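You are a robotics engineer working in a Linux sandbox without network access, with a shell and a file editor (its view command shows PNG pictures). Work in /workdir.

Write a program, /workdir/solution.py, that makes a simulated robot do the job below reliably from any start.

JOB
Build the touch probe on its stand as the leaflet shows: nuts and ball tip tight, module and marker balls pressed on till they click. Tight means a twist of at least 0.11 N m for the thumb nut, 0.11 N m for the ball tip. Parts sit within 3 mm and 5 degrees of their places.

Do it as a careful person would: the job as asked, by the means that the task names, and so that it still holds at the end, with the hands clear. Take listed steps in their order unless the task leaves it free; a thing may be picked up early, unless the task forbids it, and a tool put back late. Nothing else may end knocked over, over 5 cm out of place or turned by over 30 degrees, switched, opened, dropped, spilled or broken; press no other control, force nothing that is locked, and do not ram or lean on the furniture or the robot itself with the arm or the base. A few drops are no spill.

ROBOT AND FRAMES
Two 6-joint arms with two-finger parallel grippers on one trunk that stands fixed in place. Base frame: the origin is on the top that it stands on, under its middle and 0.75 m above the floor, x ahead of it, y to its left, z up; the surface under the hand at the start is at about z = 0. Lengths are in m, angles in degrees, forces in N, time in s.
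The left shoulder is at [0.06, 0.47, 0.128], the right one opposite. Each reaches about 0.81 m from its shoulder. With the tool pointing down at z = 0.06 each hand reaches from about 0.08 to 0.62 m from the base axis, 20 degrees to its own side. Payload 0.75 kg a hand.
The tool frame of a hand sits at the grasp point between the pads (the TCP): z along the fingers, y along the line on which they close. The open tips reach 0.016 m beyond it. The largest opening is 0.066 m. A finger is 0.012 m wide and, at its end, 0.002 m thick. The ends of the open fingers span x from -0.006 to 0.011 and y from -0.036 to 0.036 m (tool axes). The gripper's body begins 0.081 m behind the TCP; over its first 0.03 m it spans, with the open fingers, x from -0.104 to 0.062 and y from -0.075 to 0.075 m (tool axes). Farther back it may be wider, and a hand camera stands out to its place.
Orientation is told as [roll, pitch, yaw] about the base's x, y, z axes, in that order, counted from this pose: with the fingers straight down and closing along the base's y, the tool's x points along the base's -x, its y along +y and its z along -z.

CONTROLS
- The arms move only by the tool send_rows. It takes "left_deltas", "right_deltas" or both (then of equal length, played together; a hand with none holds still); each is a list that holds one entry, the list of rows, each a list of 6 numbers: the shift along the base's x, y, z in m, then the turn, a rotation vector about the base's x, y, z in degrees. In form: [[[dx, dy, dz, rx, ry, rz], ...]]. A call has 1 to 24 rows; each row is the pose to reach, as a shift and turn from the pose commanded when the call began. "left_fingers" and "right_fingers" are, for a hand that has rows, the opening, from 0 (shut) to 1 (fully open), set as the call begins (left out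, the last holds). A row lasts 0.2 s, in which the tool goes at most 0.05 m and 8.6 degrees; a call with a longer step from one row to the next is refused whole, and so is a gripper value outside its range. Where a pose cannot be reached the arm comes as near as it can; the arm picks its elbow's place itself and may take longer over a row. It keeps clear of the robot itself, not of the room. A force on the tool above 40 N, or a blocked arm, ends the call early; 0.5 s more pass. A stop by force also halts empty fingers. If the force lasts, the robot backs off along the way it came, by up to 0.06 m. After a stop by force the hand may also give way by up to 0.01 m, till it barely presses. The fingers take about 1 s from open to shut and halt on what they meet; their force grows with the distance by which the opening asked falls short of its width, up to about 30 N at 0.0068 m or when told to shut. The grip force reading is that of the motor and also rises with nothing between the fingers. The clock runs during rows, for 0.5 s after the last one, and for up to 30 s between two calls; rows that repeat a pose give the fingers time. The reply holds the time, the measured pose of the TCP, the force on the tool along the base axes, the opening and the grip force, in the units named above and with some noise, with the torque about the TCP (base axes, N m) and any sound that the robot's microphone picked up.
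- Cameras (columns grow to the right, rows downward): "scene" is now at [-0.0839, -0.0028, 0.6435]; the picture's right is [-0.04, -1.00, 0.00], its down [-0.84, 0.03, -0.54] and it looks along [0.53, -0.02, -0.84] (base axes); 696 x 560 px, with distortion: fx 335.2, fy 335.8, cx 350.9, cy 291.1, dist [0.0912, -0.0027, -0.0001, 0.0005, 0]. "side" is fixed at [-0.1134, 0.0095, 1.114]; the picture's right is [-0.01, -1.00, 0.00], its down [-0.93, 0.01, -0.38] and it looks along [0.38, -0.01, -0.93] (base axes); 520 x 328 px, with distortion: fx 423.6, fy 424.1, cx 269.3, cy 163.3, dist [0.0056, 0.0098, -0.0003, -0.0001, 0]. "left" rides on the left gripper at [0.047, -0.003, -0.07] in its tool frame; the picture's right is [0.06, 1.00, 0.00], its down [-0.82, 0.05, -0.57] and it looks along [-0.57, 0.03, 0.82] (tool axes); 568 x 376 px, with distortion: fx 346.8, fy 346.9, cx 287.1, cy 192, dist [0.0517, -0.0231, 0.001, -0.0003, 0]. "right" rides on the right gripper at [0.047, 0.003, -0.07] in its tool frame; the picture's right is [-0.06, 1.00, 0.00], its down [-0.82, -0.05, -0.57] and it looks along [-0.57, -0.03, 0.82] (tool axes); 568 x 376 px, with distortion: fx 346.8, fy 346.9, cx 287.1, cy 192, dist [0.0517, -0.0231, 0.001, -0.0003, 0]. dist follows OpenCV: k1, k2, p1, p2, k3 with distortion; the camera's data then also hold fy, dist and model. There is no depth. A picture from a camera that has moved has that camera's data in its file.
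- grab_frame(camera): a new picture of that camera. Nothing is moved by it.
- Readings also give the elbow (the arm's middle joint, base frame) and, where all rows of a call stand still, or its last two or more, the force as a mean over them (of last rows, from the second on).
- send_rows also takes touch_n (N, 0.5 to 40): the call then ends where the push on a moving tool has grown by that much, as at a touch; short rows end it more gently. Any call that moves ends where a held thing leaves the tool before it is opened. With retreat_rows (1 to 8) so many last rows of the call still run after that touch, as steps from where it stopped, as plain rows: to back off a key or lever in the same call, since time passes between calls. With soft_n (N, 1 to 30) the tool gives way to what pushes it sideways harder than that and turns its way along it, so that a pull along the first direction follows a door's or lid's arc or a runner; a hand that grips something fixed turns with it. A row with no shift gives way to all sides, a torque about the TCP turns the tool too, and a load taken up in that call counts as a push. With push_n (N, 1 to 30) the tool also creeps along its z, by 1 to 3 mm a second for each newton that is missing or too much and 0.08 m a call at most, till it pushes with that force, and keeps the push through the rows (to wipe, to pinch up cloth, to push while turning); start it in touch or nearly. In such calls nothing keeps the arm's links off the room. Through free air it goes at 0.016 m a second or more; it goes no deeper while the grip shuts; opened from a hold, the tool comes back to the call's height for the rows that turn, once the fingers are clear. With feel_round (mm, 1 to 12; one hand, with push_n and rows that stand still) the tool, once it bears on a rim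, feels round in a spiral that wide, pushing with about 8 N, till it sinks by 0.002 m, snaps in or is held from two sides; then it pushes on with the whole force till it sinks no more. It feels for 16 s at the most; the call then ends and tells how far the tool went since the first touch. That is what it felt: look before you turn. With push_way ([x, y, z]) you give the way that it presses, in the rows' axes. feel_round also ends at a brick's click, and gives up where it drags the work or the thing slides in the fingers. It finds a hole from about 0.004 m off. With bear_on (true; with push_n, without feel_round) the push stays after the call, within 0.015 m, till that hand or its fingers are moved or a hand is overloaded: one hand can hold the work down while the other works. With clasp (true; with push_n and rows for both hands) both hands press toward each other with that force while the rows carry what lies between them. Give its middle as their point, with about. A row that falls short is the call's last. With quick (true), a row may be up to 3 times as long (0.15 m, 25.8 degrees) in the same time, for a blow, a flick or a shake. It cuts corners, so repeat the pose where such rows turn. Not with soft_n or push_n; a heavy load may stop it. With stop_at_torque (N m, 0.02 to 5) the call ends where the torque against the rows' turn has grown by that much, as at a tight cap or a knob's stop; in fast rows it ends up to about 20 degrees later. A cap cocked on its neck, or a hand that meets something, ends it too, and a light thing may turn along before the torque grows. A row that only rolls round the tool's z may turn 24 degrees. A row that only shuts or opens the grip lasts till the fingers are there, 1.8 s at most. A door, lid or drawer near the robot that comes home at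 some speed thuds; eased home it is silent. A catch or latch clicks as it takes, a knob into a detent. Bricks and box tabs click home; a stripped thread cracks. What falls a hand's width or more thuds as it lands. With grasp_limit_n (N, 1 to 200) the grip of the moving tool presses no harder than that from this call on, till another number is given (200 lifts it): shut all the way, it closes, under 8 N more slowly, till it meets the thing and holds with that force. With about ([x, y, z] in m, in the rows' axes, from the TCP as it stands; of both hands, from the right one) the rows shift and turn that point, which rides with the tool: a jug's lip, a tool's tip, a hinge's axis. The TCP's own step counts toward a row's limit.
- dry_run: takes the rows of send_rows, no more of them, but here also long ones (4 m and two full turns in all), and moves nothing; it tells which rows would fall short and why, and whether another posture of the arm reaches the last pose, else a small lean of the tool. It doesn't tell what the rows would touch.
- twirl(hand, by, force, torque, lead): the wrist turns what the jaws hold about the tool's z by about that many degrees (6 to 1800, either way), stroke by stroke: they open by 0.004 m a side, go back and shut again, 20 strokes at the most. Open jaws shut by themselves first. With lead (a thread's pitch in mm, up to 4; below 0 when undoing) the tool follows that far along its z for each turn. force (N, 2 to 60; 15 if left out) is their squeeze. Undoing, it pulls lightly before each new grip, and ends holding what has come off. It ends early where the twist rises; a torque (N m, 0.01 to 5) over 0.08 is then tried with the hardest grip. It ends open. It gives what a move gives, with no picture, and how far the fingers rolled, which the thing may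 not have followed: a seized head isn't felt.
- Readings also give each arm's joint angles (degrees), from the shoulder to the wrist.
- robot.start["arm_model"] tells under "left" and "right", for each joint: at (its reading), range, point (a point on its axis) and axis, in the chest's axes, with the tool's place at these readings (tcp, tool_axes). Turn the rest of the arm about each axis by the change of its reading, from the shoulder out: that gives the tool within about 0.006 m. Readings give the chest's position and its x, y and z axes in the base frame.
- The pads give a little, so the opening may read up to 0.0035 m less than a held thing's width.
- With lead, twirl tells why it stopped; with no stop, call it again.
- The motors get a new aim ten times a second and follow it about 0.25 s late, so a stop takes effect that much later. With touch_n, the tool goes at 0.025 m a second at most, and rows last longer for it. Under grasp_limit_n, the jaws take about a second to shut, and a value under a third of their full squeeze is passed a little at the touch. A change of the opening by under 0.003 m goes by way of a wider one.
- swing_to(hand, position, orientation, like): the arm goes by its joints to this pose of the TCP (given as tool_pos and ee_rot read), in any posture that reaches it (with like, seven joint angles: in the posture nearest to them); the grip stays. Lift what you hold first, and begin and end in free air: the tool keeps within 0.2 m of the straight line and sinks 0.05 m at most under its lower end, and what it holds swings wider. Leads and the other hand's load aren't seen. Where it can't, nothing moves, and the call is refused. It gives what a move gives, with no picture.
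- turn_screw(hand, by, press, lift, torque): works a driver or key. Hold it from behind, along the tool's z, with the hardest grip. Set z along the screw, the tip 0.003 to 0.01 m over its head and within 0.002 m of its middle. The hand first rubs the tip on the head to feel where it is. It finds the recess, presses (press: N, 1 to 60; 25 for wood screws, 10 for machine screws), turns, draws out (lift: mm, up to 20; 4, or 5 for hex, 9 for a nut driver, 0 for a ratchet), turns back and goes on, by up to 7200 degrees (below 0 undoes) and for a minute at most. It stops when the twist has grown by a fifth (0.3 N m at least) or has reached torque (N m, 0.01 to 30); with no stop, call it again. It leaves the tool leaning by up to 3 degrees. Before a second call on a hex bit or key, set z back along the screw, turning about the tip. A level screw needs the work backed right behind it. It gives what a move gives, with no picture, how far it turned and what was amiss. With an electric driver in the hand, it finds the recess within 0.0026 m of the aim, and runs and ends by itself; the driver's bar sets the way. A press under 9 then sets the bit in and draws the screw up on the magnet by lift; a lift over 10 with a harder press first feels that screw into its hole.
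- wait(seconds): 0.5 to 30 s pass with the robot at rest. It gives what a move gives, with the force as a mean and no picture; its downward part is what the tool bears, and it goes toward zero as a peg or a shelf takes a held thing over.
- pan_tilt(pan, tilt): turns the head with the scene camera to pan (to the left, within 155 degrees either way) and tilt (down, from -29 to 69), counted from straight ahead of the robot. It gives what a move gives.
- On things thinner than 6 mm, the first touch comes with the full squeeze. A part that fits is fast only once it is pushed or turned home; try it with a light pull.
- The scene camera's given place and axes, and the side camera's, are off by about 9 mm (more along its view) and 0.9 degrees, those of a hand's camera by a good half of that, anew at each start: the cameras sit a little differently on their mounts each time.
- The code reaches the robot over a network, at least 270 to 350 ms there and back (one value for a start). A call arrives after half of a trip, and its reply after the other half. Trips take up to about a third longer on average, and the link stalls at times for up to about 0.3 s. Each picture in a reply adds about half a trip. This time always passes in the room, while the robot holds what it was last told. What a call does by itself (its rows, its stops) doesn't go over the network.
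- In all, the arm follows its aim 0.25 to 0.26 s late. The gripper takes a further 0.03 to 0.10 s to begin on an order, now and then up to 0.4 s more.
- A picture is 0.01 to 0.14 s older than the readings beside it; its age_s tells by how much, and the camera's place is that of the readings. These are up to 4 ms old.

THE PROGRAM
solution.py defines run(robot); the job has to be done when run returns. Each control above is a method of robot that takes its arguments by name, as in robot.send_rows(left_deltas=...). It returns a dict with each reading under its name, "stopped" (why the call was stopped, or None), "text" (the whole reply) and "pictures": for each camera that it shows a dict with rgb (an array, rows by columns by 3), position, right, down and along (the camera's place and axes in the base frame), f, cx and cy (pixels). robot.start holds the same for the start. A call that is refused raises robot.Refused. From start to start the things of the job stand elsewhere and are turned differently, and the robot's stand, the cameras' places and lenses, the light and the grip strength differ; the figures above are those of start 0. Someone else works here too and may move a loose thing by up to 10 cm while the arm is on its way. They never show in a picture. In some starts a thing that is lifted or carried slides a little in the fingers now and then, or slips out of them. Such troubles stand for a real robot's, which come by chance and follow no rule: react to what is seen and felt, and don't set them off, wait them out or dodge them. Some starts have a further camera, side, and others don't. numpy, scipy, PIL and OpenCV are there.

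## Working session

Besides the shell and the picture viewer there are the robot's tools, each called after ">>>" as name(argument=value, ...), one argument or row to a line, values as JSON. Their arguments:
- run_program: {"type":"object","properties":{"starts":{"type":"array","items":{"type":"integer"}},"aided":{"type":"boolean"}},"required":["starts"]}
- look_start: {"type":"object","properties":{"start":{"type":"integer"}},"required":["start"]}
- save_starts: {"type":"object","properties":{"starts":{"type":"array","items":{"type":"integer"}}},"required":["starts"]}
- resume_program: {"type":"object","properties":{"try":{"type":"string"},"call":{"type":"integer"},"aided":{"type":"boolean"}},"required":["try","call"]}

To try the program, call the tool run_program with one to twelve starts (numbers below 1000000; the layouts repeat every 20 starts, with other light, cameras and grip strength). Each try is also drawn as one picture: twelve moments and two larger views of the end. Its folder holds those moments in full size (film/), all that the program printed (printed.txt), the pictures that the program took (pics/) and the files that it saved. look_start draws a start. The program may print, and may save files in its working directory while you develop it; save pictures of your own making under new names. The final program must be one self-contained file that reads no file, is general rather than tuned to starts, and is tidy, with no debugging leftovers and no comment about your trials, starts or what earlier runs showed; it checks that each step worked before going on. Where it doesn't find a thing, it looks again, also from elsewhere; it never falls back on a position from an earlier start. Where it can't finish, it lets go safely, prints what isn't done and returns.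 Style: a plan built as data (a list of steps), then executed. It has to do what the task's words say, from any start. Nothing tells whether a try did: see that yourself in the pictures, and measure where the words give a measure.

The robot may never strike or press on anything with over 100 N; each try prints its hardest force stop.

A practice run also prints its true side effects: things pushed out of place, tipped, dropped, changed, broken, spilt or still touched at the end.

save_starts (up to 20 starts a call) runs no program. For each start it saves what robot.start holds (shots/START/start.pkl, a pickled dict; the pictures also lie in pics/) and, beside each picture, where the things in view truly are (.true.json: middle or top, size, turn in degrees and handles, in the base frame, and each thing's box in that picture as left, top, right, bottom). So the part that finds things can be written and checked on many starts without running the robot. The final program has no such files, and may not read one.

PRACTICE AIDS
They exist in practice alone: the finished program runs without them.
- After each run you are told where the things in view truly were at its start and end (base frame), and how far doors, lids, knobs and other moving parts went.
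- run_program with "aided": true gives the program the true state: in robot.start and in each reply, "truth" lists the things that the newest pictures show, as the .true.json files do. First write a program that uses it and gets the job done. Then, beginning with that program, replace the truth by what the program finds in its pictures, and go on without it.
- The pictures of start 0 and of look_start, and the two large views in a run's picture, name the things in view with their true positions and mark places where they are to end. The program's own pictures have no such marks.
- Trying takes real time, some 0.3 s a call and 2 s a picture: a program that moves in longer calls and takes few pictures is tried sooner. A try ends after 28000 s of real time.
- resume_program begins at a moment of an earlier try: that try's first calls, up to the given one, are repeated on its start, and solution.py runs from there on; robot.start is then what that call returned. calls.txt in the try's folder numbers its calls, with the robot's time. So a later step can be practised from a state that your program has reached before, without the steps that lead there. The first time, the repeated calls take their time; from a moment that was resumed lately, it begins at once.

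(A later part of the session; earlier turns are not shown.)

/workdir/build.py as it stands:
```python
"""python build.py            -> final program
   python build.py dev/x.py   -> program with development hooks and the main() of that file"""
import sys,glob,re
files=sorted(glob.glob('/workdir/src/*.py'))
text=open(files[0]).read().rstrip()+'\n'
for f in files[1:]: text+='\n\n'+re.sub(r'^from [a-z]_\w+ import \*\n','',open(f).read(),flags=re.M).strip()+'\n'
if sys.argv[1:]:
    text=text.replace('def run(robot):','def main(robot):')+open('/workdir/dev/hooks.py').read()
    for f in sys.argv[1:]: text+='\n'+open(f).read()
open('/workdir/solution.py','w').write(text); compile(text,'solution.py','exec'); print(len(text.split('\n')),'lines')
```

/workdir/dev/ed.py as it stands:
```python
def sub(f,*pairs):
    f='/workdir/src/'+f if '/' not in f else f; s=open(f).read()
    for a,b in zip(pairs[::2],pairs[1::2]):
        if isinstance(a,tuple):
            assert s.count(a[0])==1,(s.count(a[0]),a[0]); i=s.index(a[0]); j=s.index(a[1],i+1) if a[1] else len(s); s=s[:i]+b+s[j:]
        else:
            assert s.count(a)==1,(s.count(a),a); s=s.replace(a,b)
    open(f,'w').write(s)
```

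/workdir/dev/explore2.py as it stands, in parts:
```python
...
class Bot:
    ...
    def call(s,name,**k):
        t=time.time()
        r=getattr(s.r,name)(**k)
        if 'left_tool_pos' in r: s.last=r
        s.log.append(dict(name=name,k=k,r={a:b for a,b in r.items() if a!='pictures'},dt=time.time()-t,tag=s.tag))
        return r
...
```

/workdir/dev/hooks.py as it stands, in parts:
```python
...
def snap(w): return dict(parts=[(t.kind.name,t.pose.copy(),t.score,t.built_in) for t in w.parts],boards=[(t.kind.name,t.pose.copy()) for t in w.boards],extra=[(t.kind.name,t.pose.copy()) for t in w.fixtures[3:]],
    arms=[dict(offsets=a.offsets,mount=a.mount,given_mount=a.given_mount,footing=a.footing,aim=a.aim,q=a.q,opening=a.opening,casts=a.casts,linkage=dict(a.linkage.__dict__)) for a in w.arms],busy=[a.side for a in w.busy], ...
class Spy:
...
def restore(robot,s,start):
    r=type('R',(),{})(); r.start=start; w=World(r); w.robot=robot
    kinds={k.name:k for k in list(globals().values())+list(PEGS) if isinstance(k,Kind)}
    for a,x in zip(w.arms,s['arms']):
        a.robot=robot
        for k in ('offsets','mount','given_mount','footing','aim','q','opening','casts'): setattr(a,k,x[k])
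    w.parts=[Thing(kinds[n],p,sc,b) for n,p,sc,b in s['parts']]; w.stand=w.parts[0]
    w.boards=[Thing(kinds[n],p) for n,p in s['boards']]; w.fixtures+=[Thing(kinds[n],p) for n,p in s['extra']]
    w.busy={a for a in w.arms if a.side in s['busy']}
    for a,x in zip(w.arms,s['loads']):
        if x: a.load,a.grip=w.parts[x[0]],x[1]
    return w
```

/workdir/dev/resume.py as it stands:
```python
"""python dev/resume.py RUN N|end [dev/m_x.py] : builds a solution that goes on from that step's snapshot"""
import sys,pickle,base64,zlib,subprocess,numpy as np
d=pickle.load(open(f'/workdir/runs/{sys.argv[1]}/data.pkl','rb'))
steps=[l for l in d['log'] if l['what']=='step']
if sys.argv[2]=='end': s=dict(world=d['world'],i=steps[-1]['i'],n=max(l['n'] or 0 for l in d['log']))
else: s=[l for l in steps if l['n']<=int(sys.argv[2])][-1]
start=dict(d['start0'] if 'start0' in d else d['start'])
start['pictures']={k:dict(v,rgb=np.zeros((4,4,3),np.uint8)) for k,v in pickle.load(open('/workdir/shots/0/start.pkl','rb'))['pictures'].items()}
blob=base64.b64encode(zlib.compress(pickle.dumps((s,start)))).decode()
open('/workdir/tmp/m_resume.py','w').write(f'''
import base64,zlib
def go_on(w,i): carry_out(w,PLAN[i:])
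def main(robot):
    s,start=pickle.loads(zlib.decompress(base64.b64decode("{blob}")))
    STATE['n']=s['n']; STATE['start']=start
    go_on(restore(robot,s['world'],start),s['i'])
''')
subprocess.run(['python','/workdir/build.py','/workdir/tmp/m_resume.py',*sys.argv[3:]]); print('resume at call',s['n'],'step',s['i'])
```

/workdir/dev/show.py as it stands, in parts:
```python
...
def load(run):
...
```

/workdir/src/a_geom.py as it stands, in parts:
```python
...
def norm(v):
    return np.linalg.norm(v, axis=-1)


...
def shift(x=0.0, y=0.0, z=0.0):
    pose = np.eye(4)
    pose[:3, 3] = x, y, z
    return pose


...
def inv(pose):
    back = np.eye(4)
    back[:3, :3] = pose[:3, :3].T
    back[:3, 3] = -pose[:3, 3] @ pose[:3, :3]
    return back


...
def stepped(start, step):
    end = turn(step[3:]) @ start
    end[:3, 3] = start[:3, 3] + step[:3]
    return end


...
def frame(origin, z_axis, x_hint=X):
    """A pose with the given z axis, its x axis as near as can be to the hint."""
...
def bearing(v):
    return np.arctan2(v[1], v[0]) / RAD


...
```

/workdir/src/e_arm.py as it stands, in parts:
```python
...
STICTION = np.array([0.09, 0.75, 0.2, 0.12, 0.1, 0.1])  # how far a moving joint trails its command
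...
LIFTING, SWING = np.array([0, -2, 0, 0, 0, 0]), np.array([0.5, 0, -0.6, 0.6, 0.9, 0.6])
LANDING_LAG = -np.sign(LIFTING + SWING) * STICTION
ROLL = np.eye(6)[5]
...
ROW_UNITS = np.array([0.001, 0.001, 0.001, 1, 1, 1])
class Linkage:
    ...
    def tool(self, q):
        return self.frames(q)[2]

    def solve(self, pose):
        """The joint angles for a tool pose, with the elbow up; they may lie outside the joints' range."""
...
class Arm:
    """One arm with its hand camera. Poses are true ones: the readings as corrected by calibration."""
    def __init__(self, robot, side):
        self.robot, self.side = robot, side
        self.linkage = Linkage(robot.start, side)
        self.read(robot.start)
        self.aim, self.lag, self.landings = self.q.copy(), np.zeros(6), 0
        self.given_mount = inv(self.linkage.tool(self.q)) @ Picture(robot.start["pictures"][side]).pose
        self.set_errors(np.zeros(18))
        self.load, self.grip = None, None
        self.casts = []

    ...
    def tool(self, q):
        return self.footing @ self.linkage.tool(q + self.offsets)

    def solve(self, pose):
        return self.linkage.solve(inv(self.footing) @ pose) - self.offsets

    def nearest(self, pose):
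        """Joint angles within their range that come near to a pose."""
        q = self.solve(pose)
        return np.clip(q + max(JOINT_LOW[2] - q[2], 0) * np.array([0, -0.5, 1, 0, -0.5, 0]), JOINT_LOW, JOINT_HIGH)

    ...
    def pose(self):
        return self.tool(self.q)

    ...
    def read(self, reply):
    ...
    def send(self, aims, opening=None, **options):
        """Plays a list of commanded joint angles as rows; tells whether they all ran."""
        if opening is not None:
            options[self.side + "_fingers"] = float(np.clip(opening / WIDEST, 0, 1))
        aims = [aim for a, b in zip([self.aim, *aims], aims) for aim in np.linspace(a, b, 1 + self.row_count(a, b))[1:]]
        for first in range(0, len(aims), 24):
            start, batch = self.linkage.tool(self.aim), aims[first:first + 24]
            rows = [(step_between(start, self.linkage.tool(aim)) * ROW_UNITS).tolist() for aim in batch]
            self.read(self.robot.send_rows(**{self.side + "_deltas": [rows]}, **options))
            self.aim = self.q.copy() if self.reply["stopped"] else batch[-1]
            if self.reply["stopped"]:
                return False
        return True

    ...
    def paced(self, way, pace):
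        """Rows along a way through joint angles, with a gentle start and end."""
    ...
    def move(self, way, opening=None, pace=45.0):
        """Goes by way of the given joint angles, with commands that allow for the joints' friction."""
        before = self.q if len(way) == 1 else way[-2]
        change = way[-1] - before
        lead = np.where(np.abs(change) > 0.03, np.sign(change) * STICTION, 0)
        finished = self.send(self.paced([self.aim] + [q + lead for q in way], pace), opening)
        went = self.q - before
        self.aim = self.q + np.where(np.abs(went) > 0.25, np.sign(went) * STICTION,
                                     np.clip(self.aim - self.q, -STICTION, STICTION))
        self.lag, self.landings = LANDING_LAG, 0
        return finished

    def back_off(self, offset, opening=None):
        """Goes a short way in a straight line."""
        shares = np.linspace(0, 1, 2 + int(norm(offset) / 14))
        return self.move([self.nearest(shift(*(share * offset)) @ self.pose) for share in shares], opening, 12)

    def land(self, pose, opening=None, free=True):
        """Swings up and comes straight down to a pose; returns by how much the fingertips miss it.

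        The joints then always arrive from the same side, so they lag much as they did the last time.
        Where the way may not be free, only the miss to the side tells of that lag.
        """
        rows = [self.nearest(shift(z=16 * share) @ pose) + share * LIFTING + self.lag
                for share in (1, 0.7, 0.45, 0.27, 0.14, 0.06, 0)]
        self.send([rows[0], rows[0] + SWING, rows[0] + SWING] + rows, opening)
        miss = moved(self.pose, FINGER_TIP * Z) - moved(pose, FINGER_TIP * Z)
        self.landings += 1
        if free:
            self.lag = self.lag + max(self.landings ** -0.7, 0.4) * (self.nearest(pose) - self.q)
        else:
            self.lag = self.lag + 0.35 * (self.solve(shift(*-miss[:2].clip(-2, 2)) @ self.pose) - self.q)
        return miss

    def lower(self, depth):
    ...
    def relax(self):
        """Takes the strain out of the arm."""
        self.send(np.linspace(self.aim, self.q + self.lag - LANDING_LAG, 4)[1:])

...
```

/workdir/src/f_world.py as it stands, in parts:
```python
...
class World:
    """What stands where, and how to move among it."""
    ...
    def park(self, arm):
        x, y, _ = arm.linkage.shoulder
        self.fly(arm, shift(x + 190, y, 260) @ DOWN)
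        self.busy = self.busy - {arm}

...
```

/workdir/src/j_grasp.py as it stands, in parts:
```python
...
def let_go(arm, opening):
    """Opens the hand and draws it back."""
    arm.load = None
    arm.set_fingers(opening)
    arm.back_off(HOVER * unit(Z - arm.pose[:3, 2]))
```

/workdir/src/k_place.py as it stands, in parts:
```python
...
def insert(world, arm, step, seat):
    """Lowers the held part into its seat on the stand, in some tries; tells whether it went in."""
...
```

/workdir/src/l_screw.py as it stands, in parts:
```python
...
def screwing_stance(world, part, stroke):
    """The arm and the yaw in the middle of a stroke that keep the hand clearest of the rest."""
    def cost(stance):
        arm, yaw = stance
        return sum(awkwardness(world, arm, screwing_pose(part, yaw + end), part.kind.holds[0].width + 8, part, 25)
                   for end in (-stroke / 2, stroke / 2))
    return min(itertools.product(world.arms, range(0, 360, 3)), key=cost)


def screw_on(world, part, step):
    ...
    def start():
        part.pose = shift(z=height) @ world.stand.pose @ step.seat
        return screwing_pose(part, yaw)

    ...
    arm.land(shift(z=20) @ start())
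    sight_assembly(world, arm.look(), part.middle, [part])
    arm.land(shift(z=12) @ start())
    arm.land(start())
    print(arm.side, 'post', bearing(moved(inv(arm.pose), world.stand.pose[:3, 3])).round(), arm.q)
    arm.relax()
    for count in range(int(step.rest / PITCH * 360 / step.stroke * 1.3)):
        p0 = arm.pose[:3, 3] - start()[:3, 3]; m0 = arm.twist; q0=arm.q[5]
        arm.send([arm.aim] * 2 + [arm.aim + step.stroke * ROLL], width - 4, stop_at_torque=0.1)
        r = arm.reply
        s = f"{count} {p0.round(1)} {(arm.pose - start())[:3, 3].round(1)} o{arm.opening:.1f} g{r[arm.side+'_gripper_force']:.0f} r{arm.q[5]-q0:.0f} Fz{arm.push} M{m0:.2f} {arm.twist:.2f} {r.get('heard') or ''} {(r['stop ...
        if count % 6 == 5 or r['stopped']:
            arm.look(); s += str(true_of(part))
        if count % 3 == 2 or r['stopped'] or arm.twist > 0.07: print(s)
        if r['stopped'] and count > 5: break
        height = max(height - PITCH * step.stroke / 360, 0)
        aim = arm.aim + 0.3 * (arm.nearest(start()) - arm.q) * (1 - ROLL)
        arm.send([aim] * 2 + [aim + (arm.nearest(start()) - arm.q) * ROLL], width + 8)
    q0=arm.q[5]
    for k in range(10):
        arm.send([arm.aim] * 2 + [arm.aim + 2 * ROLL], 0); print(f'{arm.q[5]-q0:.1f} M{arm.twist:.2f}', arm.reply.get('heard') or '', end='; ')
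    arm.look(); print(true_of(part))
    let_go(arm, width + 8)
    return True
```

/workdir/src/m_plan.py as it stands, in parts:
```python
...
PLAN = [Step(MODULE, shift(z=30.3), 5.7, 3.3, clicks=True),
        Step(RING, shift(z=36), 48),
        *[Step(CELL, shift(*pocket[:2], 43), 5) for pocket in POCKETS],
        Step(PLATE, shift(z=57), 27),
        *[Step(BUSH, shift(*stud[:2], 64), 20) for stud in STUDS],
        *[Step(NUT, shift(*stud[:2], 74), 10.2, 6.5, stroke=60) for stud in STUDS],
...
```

>>> resume_program(
  try="014_start20",
  call=472,
  aided=true,
)

```text
start 20: the program ran to its end; ended at 883 s after 27 calls; force stops 0; side effects: none; picture: runs/021_start20/film.png
truly, at the start (base frame, m): sensor ring middle [0.361, 0.393, 0.014], turned 42.0 degrees; load cell middle [0.157, -0.05, 0.007], turned 175.0 degrees; load cell middle [0.304, -0.153, 0.007], turned -30.0 degrees; load cell middle [0.232, -0.383, 0.015], turned -109.0 degrees; tool plate middle [0.385, 0.216, 0.054], turned 26.0 degrees; spring bush middle [0.153, -0.199, 0.005], turned -177.0 degrees; spring bush middle [0.23, -0.341, 0.013], turned 76.0 degrees; spring bush middle [0.432, -0.162, 0.005], turned -141.0 degrees; probe stem middle [0.411, -0.445, 0.036], turned 119.0 degrees; marker star middle [0.191, 0.218, 0.015], turned 157.0 degrees; amplifier module middle [0.245, 0.436, 0.02], turned -174.0 degrees; thumb nut middle [0.441, -0.107, 0.008], turned 146.0 degrees; thumb nut middle [0.436, -0.225, 0.016], turned 170.0 degrees; thumb nut middle [0.262, -0.125, 0.008], turned 28.0 degrees; ball tip middle [0.261, -0.456, 0.032], turned 66.0 degrees; marker ball middle [0.199, -0.25, 0.02], turned 104.0 degrees
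truly, at the end (base frame, m): sensor ring middle [0.28, 0.001, 0.042], turned 30.0 degrees; tool plate middle [0.28, 0.0, 0.103], turned 30.0 degrees; spring bush middle [0.262, 0.032, 0.069], turned -161.0 degrees; spring bush middle [0.262, -0.031, 0.069], turned 93.0 degrees; spring bush middle [0.316, 0.001, 0.069], turned -96.0 degrees; probe stem middle [0.411, -0.445, 0.036], turned 119.0 degrees; marker star middle [0.191, 0.218, 0.015], turned 157.0 degrees; thumb nut middle [0.316, 0.0, 0.088], turned 12.0 degrees; thumb nut middle [0.436, -0.225, 0.016], turned 170.0 degrees; thumb nut middle [0.262, -0.125, 0.008], turned 28.0 degrees; ball tip middle [0.261, -0.456, 0.032], turned 66.0 degrees; marker ball middle [0.199, -0.25, 0.02], turned 104.0 degrees; marker ball middle [0.173, -0.108, 0.012], turned 170.0 degrees; flange stand middle [0.28, 0.0, 0.042], turned -90.0 degrees; cardboard obstacle middle [0.569, -0.071, 0.1], turned -89.0 degrees; cardboard flap middle [0.571, -0.193, 0.064], turned to -0.0 degrees (shut 0.0, open 150.0)
truly, parts that move: cardboard flap turns from 0 (shut) to 150 (open) degrees: -0 at the start, -0 to -0 on the way, -0 at the end
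right post 28.0 [ 61.26 -39.43  36.83   0.88  92.32  30.5 ]
   [-1.2 -0.6  8.9] [ 0.5 -0.1 -1.5 -1.2  1.7 60.3] [-3.4 -7.2 -1.4]
   [-0.5  1.2 -7.8] [ -0.3   0.1   1.4   1.1  -1.5 -59.9] [-1.5 -3.2 -1.5]
   [ 0.7 -0.2  8.8] [ 0.4  0.1 -1.8 -1.3  1.6 59.9] [-3.2 -7.7 -2.4]
   [-0.1  1.5 -8.1] [ -0.5   0.    1.5   1.5  -1.7 -59.8] [2.2 6.3 2.3]
None
   [-0.8 -1.2  8.2] [ 0.4  0.1 -1.7 -1.1  1.9 59.7] [-4.3 -7.  -2.4]
   [-0.3  1.9 -7.9] [ -0.3   0.1   1.2   1.2  -1.5 -59.8] [3.3 6.3 1.6]
   [-0.1 -1.9  4.2] [ 0.3 -0.1 -0.7 -1.2  1.1 59.8] [-3.3 -6.  -3. ]
   [ 0.2  1.3 -5.8] [ -0.4  -0.    1.1   1.2  -1.4 -59.6] [0.2 1.8 0. ]
[-0.28  0.26  6.19]
[-0.88  0.14  3.19]
[-1.27 -1.22 -2.5 ]
   [-0.1  0.   6.5] [ 0.4  0.2 -1.7 -1.   1.8 60.3] [-2.1 -3.4 -0.2]
   [-0.9  0.9 -6.2] [ -0.2  -0.    1.2   0.9  -1.4 -59.7] [3.7 5.6 1.5]
   [ 1.7 -1.2  5.8] [ 0.2  0.1 -1.2 -1.   1.4 59.8] [-0.6 -1.3  0.1]
   [-0.9  1.  -6. ] [ -0.3  -0.    1.2   1.1  -1.4 -60.1] [2.8 5.3 0.4]
   [ 0.5 -0.8  6.3] [ 0.3  0.  -1.3 -1.1  1.5 60. ] [ 0.5 -1.   1.5]
real 23 calls 23
```

```bash
cd /workdir; python - <<'E'
import sys; sys.path.insert(0,'dev')
from show import *
d=load('021_start20')
for l in d['log']:
    if l['what']=='call' and l['name']=='send_rows' and 476<=l['n']<=486:
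        r=l['r']; print(l['n'],r['t'],(np.array(l['k']['right_deltas'][0])/ROW_UNITS)[-1].round(1),r['right_joint angles'],r['right_tool_pos'],r['right_ee_rot'])
print(r['text'][-300:]); print(d['w'].arms[1].offsets)
E
```

```text
476 846.3 [  0.1  -2.2 -20.1  -0.7  -0.5   0.3] [61.2, 39.4, 0.0, 48.3, 0.8, 92.7, 30.4] [0.3155, -0.0001, 0.1341] [0.5, 0.7, 30.8]
477 849.2 [-0.6  1.3  3.5  0.5 -0.2 -0.1] [61.3, 39.3, 0.0, 48.1, 0.9, 92.4, 30.5] [0.3154, 0.0021, 0.1364] [0.9, 0.2, 30.8]
478 850.6 [-0.8  1.1  7.6  0.8 -0.3  0. ] [61.3, 39.3, 0.0, 48.1, 0.9, 92.3, 30.5] [0.3155, 0.0021, 0.1362] [0.9, 0.2, 30.8]
479 852.3 [  0.    0.    0.   -0.5   1.2 -60. ] [61.8, 39.3, 0.0, 46.5, -0.3, 94.0, 90.7] [0.3143, 0.0015, 0.145] [0.2, -0.3, -29.0]
480 853.8 [ 0.   0.   0.   0.5 -1.2 60. ] [61.5, 39.3, 0.0, 48.0, 0.8, 92.5, 30.8] [0.3138, 0.0027, 0.1373] [0.8, 0.2, 30.7]
481 855.4 [  0.    0.    0.   -0.5   1.2 -60. ] [61.9, 39.3, 0.0, 46.2, -0.4, 94.1, 90.7] [0.3145, 0.0025, 0.146] [0.4, -0.5, -28.9]
482 856.8 [ 0.   0.   0.   0.5 -1.2 60. ] [61.4, 39.3, 0.0, 47.7, 1.0, 92.4, 30.9] [0.3144, 0.004, 0.138] [1.1, 0.0, 30.5]
483 858.1 [  0.    0.    0.   -0.1   0.2 -10. ] [61.4, 39.3, 0.0, 47.8, 0.7, 92.5, 40.4] [0.315, 0.003, 0.1379] [0.8, 0.1, 21.0]
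484 859.2 [ 0.   0.   0.   0.1 -0.2  8. ] [61.4, 39.3, 0.0, 47.8, 0.8, 92.3, 33.0] [0.3152, 0.0035, 0.1384] [1.0, -0.2, 28.4]
485 860.6 [  0.    0.    0.   -0.5   1.2 -60. ] [61.8, 39.3, 0.0, 46.2, -0.2, 94.2, 92.8] [0.3144, 0.0023, 0.1465] [0.4, -0.3, -31.0]
486 862.0 [ 0.   0.   0.   0.5 -1.2 60. ] [61.5, 39.4, 0.0, 47.6, 0.9, 92.5, 32.9] [0.3141, 0.0042, 0.1387] [1.0, 0.0, 28.6]
e: 0.1
right_joint angles: [61.5, 39.4, 0.0, 47.6, 0.9, 92.5, 32.9]
right_elbow: [0.172, -0.2619, 0.3221]
right joints allow a turn about the tool's z of: [140.0, -200.0]
chest position: [0.0, -0.0002, 0.128]
chest axes: [[1.0, 0.0, 0.0], [0.0, 1.0, 0.0], [0.0, 0.0, 1.0]]
head pan, tilt: [0.2, 52.7]
[ 0.33 -0.08  0.19 -1.05  0.13  1.  ]
```

```bash
cd /workdir; cat > dev/m_ident.py <<'E'
def main(robot):
    w=World(robot); a=w.arms[1]; w.park(w.arms[0]); L=a.linkage
    def go(step,n,**k):
        r=robot.send_rows(right_deltas=[[(np.array(step)*ROW_UNITS*(i+1)/n).tolist() for i in range(n)]],**k)
        print(step,n,r['right_joint angles'],np.array(r['right_tool_pos'])*1000,r['right_ee_rot'],r['stopped'] or '')
    go([0,0,-60,0,0,0],6)
    for s,n in((-60,3),(60,3),(60,3),(60,3),(-60,12),(-60,12)): go([0,0,0,0,0,s],n)
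    go([-5,144,-25,0,0,30],12)
    for s,n in((-60,3),(60,3),(60,3),(60,3),(-60,12),(-60,12),(-60,12),(-60,12)): go([0,0,0,0,0,s],n)
    print(robot.dry_run(right_deltas=[[[0,0,0,0,0,10]]])['text'])
E
python build.py dev/m_ident.py
```

```text
1727 lines
```

>>> run_program(
  starts=[20],
  aided=true,
)

```text
start 20: the program ran to its end; ended at 40 s after 18 calls; force stops 0; side effects: none; picture: runs/022_start20/film.png
truly, at the start (base frame, m): sensor ring middle [0.361, 0.393, 0.014], turned 42.0 degrees; load cell middle [0.157, -0.05, 0.007], turned 175.0 degrees; load cell middle [0.304, -0.153, 0.007], turned -30.0 degrees; load cell middle [0.232, -0.383, 0.015], turned -109.0 degrees; tool plate middle [0.385, 0.216, 0.054], turned 26.0 degrees; spring bush middle [0.153, -0.199, 0.005], turned -177.0 degrees; spring bush middle [0.23, -0.341, 0.013], turned 76.0 degrees; spring bush middle [0.432, -0.162, 0.005], turned -141.0 degrees; probe stem middle [0.411, -0.445, 0.036], turned 119.0 degrees; marker star middle [0.191, 0.218, 0.015], turned 157.0 degrees; amplifier module middle [0.245, 0.436, 0.02], turned -174.0 degrees; thumb nut middle [0.441, -0.107, 0.008], turned 146.0 degrees; thumb nut middle [0.436, -0.225, 0.016], turned 170.0 degrees; thumb nut middle [0.262, -0.125, 0.008], turned 28.0 degrees; ball tip middle [0.261, -0.456, 0.032], turned 66.0 degrees; marker ball middle [0.199, -0.25, 0.02], turned 104.0 degrees
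truly, at the end (base frame, m): sensor ring middle [0.361, 0.393, 0.014], turned 42.0 degrees; load cell middle [0.157, -0.05, 0.007], turned 175.0 degrees; load cell middle [0.304, -0.153, 0.007], turned -30.0 degrees; load cell middle [0.232, -0.383, 0.015], turned -109.0 degrees; tool plate middle [0.385, 0.216, 0.054], turned 26.0 degrees; spring bush middle [0.153, -0.199, 0.005], turned -177.0 degrees; spring bush middle [0.23, -0.341, 0.013], turned 76.0 degrees; spring bush middle [0.432, -0.162, 0.005], turned -141.0 degrees; probe stem middle [0.411, -0.445, 0.036], turned 119.0 degrees; marker star middle [0.191, 0.218, 0.015], turned 157.0 degrees; amplifier module middle [0.245, 0.436, 0.02], turned -174.0 degrees; thumb nut middle [0.441, -0.107, 0.008], turned 146.0 degrees; thumb nut middle [0.436, -0.225, 0.016], turned 170.0 degrees; thumb nut middle [0.262, -0.125, 0.008], turned 28.0 degrees; ball tip middle [0.261, -0.456, 0.032], turned 66.0 degrees; marker ball middle [0.199, -0.25, 0.02], turned 104.0 degrees
[0, 0, -60, 0, 0, 0] 6 [50.4, 7.7, 0.0, 84.1, 0.1, 89.6, 50.2] [ 311.2 -166.   208.3] [-1.0, 0.9, 0.2] 
[0, 0, 0, 0, 0, -60] 3 [50.5, 7.6, 0.0, 84.4, -0.1, 89.4, 109.8] [ 310.9 -166.6  207.4] [-1.2, -0.6, -59.4] 
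[0, 0, 0, 0, 0, 60] 3 [50.5, 7.6, 0.0, 84.4, 0.0, 89.3, 50.5] [ 310.7 -166.2  207.6] [-0.9, 0.7, -0.1] 
[0, 0, 0, 0, 0, 60] 3 [50.3, 7.5, 0.0, 84.5, 0.2, 89.2, -9.5] [ 310.9 -166.4  207.6] [0.4, 1.1, 59.8] 
[0, 0, 0, 0, 0, 60] 3 [50.3, 7.5, 0.0, 84.5, 0.2, 89.6, -69.6] [ 310.4 -167.3  207.8] [1.5, 0.3, 119.8] 
[0, 0, 0, 0, 0, -60] 12 [50.2, 7.5, 0.0, 84.4, 0.2, 89.6, -10.2] [ 310.8 -167.7  208.2] [0.5, 1.4, 60.3] 
[0, 0, 0, 0, 0, -60] 12 [50.3, 7.4, 0.0, 84.5, 0.0, 89.5, 49.9] [ 310.8 -167.5  208.3] [-1.0, 0.9, 0.4] 
[-5, 144, -25, 0, 0, 30] 12 [61.2, 32.5, 0.0, 50.6, 0.1, 97.6, 31.0] [304.4 -25.9 185.4] [-0.3, 0.6, 30.1] 
[0, 0, 0, 0, 0, -60] 3 [61.2, 33.0, 0.0, 49.8, -0.1, 97.9, 90.8] [305.2 -24.9 185.3] [-0.7, -0.2, -29.6] 
[0, 0, 0, 0, 0, 60] 3 [61.3, 33.2, 0.0, 49.4, 0.0, 98.2, 31.3] [304.4 -23.5 185.1] [-0.4, 0.7, 29.9] 
[0, 0, 0, 0, 0, 60] 3 [61.2, 33.4, 0.0, 49.0, 0.2, 98.7, -28.9] [304.2 -23.8 185.3] [0.7, 0.8, 90.1] 
[0, 0, 0, 0, 0, 60] 3 [61.2, 33.6, 0.0, 48.7, 0.2, 99.2, -88.8] [303.9 -24.6 185.6] [1.5, -0.2, 150.0] 
[0, 0, 0, 0, 0, -60] 12 [61.2, 33.6, 0.0, 49.2, 0.2, 98.6, -29.3] [304.7 -24.1 182.7] [0.8, 1.1, 90.5] 
[0, 0, 0, 0, 0, -60] 12 [61.2, 33.7, 0.0, 49.2, 0.1, 98.3, 30.6] [305.6 -23.4 182.4] [-0.5, 1.0, 30.5] 
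[0, 0, 0, 0, 0, -60] 12 [61.3, 33.7, 0.0, 49.4, -0.1, 98.2, 90.8] [304.4 -23.3 181.1] [-1.3, -0.1, -29.5] 
[0, 0, 0, 0, 0, -60] 12 [61.3, 33.6, 0.0, 49.0, -0.2, 98.8, 150.7] [304.5 -24.1 183.7] [-0.5, -1.4, -89.4] 
every row is in reach
real 21 calls 21
```

```bash
cd /workdir
python - <<'E'
import sys,pickle; sys.path.insert(0,'dev')
for i in range(0,20,4):
    s=pickle.load(open(f'shots/{i}/start.pkl','rb')); print(s['left_tool_pos'],s['left_ee_rot'],s['right_tool_pos'],s['right_ee_rot'])
from ed import sub
sub('e_arm.py',
'''        self.aim, self.lag, self.landings = self.q.copy(), np.zeros(6), 0
        self.given_mount = inv(self.linkage.tool(self.q)) @''','''        tool = self.linkage.tool(self.q)
        self.aim = self.linkage.solve(frame(tool[:3, 3] + 2 * Z, -Z, tool[:3, 0]))  # the commanded joint angles
        self.sag, self.landings = self.aim - self.q, 0
        self.given_mount = inv(tool) @''',
'self.aim = self.q.copy() if self.reply["stopped"]','self.aim = self.q + self.sag if self.reply["stopped"]',
('        before = self.q if len(way)','    def back_off'),'''        change = way[-1] - (self.q if len(way) == 1 else way[-2])
        lead = self.sag + np.where(np.abs(change) > 0.03, np.sign(change) * STICTION, 0)
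        self.landings = 0
        return self.send(self.paced([self.aim] + [q + lead for q in way], pace), opening)

''',
'share * LIFTING + self.lag','share * LIFTING + self.sag + LANDING_LAG',
'self.lag = self.lag + max(','self.sag = self.sag + max(',
'self.lag = self.lag + 0.35','self.sag = self.sag + 0.35',
'''        return miss
''','''        self.sag = self.sag.clip(-2.5, 2.5)
        return miss
''',
'self.q + self.lag - LANDING_LAG, 4','self.q + self.sag, 4')
sub('l_screw.py',
'''    return min(itertools.product(world.arms, range(0, 360, 3)), key=cost)''','''    inward = (world.stand.middle - part.middle)[:2]
    return min(itertools.product(world.arms, [bearing(inward)] if norm(inward) > 10 else range(0, 360, 10)), key=cost)''',
', width - 4, stop_at_torque=0.1)',', width - 4)',
"if count % 3 == 2 or r['stopped'] or arm.twist > 0.07: print(s)","if count % 3 == 2 or r['stopped'] or arm.twist > 0.07: print(s)\n        if arm.twist > 0.1 and count > 25: break",
'''        aim = arm.aim + 0.3 * (arm.nearest(start()) - arm.q) * (1 - ROLL)
        arm.send([aim] * 2 + [aim + (arm.nearest(start()) - arm.q) * ROLL], width + 8)
''','''        aim = arm.nearest(start()) + arm.sag
        arm.send([np.where(ROLL, arm.aim, aim)] * 2 + [aim], width + 9)
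        arm.sag = arm.sag + 0.25 * (arm.nearest(start()) - arm.q)
''')
E
cat > dev/m_x.py <<'E'
def go_on(w,i):
    a=[a for a in w.arms if a.load][0]; a.read(w.robot.start); part=a.load
    for b in w.arms: b.aim=AIMS[b.side]
    let_go(a,28); part.pose=shift(z=6.5)@w.stand.pose@PLAN[i].seat
    screw_on(w,part,PLAN[i])
E
python - <<'E' >> dev/m_x.py
import sys; sys.path.insert(0,'dev')
from show import *
d=load('014_start20'); cmd={a.side:a.linkage.tool(a.aim) for a in d['w'].arms}
for l in d['log']:
    if l['what']=='call' and l['name']=='send_rows':
        assert not l['r']['stopped']
        for s in cmd:
            if s+'_deltas' in l['k']: cmd[s]=stepped(cmd[s],np.array(l['k'][s+'_deltas'][0][-1])/ROW_UNITS)
print('AIMS={'+','.join(f'"{a.side}":np.array({a.linkage.solve(cmd[a.side]).tolist()})' for a in d['w'].arms)+'}')
print('#',[(a.linkage.solve(cmd[a.side])-s['q']).round(1).tolist() for a,s in zip(d['w'].arms,d['world']['arms'])])
E
tail -1 dev/m_x.py
sed -i "s/aim=a.aim,q=a.q/aim=a.aim,sag=a.sag,q=a.q/; s/'aim','q','opening','casts'): setattr(a,k,x\[k\])/'aim','sag','q','opening','casts'): setattr(a,k,x.get(k,a.sag))/" dev/hooks.py
python dev/resume.py 014_start20 end dev/m_x.py
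```

```text
[0.342, 0.086, 0.219] [0.7, 0.5, -0.3] [0.3222, -0.1441, 0.2198] [-0.7, 0.5, 0.2]
[0.3965, 0.4692, 0.2758] [0.1, 0.8, 0.0] [0.3078, -0.2829, 0.2817] [-0.5, 0.6, 0.1]
[0.4142, 0.2917, 0.2201] [0.5, 0.8, -0.1] [0.3407, -0.0907, 0.2189] [-0.7, 0.5, 0.1]
[0.288, 0.0077, 0.2185] [0.9, 0.5, -0.3] [0.3575, -0.2805, 0.2206] [-0.4, 0.6, 0.3]
[0.3394, 0.2444, 0.2588] [0.4, 0.6, -0.1] [0.3463, -0.0667, 0.2183] [-0.9, 0.6, 0.2]
# [[0.0, -0.7, 1.4, 0.0, -1.0, -0.2], [0.1, -0.0, 0.2, -0.1, -0.5, 0.1]]
1733 lines
resume at call 472 step 9
```

>>> resume_program(
  try="014_start20",
  call=472,
  aided=true,
)

```text
start 20: the program ran to its end; ended at 1060 s after 114 calls; force stops 0; side effects: none; picture: runs/023_start20/film.png
truly, at the start (base frame, m): sensor ring middle [0.361, 0.393, 0.014], turned 42.0 degrees; load cell middle [0.157, -0.05, 0.007], turned 175.0 degrees; load cell middle [0.304, -0.153, 0.007], turned -30.0 degrees; load cell middle [0.232, -0.383, 0.015], turned -109.0 degrees; tool plate middle [0.385, 0.216, 0.054], turned 26.0 degrees; spring bush middle [0.153, -0.199, 0.005], turned -177.0 degrees; spring bush middle [0.23, -0.341, 0.013], turned 76.0 degrees; spring bush middle [0.432, -0.162, 0.005], turned -141.0 degrees; probe stem middle [0.411, -0.445, 0.036], turned 119.0 degrees; marker star middle [0.191, 0.218, 0.015], turned 157.0 degrees; amplifier module middle [0.245, 0.436, 0.02], turned -174.0 degrees; thumb nut middle [0.441, -0.107, 0.008], turned 146.0 degrees; thumb nut middle [0.436, -0.225, 0.016], turned 170.0 degrees; thumb nut middle [0.262, -0.125, 0.008], turned 28.0 degrees; ball tip middle [0.261, -0.456, 0.032], turned 66.0 degrees; marker ball middle [0.199, -0.25, 0.02], turned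 104.0 degrees
truly, at the end (base frame, m): sensor ring middle [0.28, 0.001, 0.042], turned 30.0 degrees; tool plate middle [0.282, 0.001, 0.104], turned 30.0 degrees; spring bush middle [0.262, 0.031, 0.071], turned -160.0 degrees; spring bush middle [0.262, -0.031, 0.071], turned 94.0 degrees; spring bush middle [0.316, 0.001, 0.068], turned -102.0 degrees; probe stem middle [0.411, -0.445, 0.036], turned 119.0 degrees; marker star middle [0.191, 0.218, 0.015], turned 157.0 degrees; thumb nut middle [0.316, 0.001, 0.081], turned -21.0 degrees; thumb nut middle [0.436, -0.225, 0.016], turned 170.0 degrees; thumb nut middle [0.262, -0.125, 0.008], turned 28.0 degrees; ball tip middle [0.261, -0.456, 0.032], turned 66.0 degrees; marker ball middle [0.199, -0.25, 0.02], turned 104.0 degrees; marker ball middle [0.173, -0.108, 0.012], turned 170.0 degrees; marker ball middle [0.422, 0.031, 0.012], turned 45.0 degrees; flange stand middle [0.28, 0.001, 0.042], turned -90.0 degrees; cardboard obstacle middle [0.569, -0.071, 0.1], turned -89.0 degrees
left post -149.0 [-62.42 -39.46  43.11   2.23  85.52  88.04]
2 [-0.1 -0.5  2.5] [-0.3 -0.3  2.2] o19.0 g13 r59 Fz-0.2 M-0.01 0.04  
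5 [ 0.  -1.   2.3] [-0.5 -0.1  2. ] o19.2 g15 r59 Fz1.2 M0.02 0.06  (array([316.,   0.,  87.]), 0, 18.0)
8 [ 0.1 -0.2  0.2] [-0.2 -0.2  0. ] o18.9 g15 r59 Fz0.7 M0.03 0.05  
11 [-0.   0.2 -0.3] [ 0.  -0.2 -0.6] o19.2 g16 r59 Fz1.1 M0.05 0.05  (array([316.,   0.,  86.]), 0, 22.0)
14 [ 0.1 -0.1 -0.2] [-0.1 -0.2 -0.4] o19.3 g16 r59 Fz0.1 M-0.05 0.02  
17 [-0.2 -0.  -0.5] [-0.5  0.1 -0.6] o19.2 g16 r59 Fz0.3 M0.03 0.02  (array([316.,   0.,  85.]), 0, 28.0)
20 [-0.5 -0.1  0.4] [-0.4 -0.  -0.5] o18.9 g16 r59 Fz0.8 M-0.01 0.01  
23 [-0.2  0.7 -1.2] [ 0.2 -0.3 -1.4] o18.8 g16 r59 Fz-0.1 M-0.01 0.03  (array([316.,   0.,  84.]), 0, 32.0)
26 [-0.2 -0.4  0.6] [-0.3 -0.   0.2] o18.4 g15 r59 Fz5.5 M-0.01 0.04  
29 [-0.2  0.7 -1.3] [ 0.3 -0.6 -1.2] o18.7 g12 r59 Fz1.5 M0.02 0.01  (array([316.,   0.,  83.]), 0, 39.0)
32 [-0.6  0.7 -2.1] [-0.1  0.1 -1.6] o18.5 g13 r59 Fz0.2 M0.02 0.04  
35 [ 0.1 -0.4  0.6] [-0.4  0.3  0.6] o18.7 g13 r59 Fz1.9 M0.00 -0.01  (array([316.,   1.,  82.]), 0, 44.0)
38 [ 0.   0.4 -0.5] [ 0.  -0.  -0.7] o18.5 g12 r59 Fz-0.5 M0.01 0.01  
41 [-0.3  0.1  0.2] [-0.4  0.4  0. ] o18.5 g13 r59 Fz2.0 M0.00 0.06  (array([316.,   1.,  81.]), 0, 47.0)
42 [0.7 1.  0.5] [ 0.5 -0.1  0.3] o19.2 g16 r59 Fz1.7 M-0.02 0.10  
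1.3 M0.18 ; 2.8 M0.24 ; 5.2 M0.20 ; 6.2 M0.30 ; 7.5 M0.47 ; 8.4 M0.64 ; 9.6 M0.71 ; 11.2 M0.80 ; 13.5 M0.70 ; 15.4 M0.71 ; (array([316.,   2.,  82.]), 1, -21.0)
real 240 calls 239
```

```bash
cd /workdir && wc -l src/*.py dev/*.py
```

```text
   119 src/a_geom.py
   170 src/b_solids.py
    88 src/c_parts.py
   203 src/d_vision.py
   208 src/e_arm.py
   115 src/f_world.py
   102 src/g_calibrate.py
   154 src/h_survey.py
    79 src/i_inspect.py
   103 src/j_grasp.py
   138 src/k_place.py
    59 src/l_screw.py
    87 src/m_plan.py
    92 dev/calib.py
    12 dev/calls.py
     8 dev/ed.py
    39 dev/explore2.py
    37 dev/explore_lib.py
    15 dev/fric.py
    91 dev/hooks.py
    11 dev/joints.py
    30 dev/kin.py
    18 dev/lag.py
    10 dev/m_ident.py
     1 dev/m_none.py
     8 dev/m_survey.py
     7 dev/m_x.py
    18 dev/resume.py
    37 dev/show.py
    25 dev/t_detect.py
    23 dev/util.py
    14 dev/v_load.py
    11 dev/v_zoom.py
  2132 total
```

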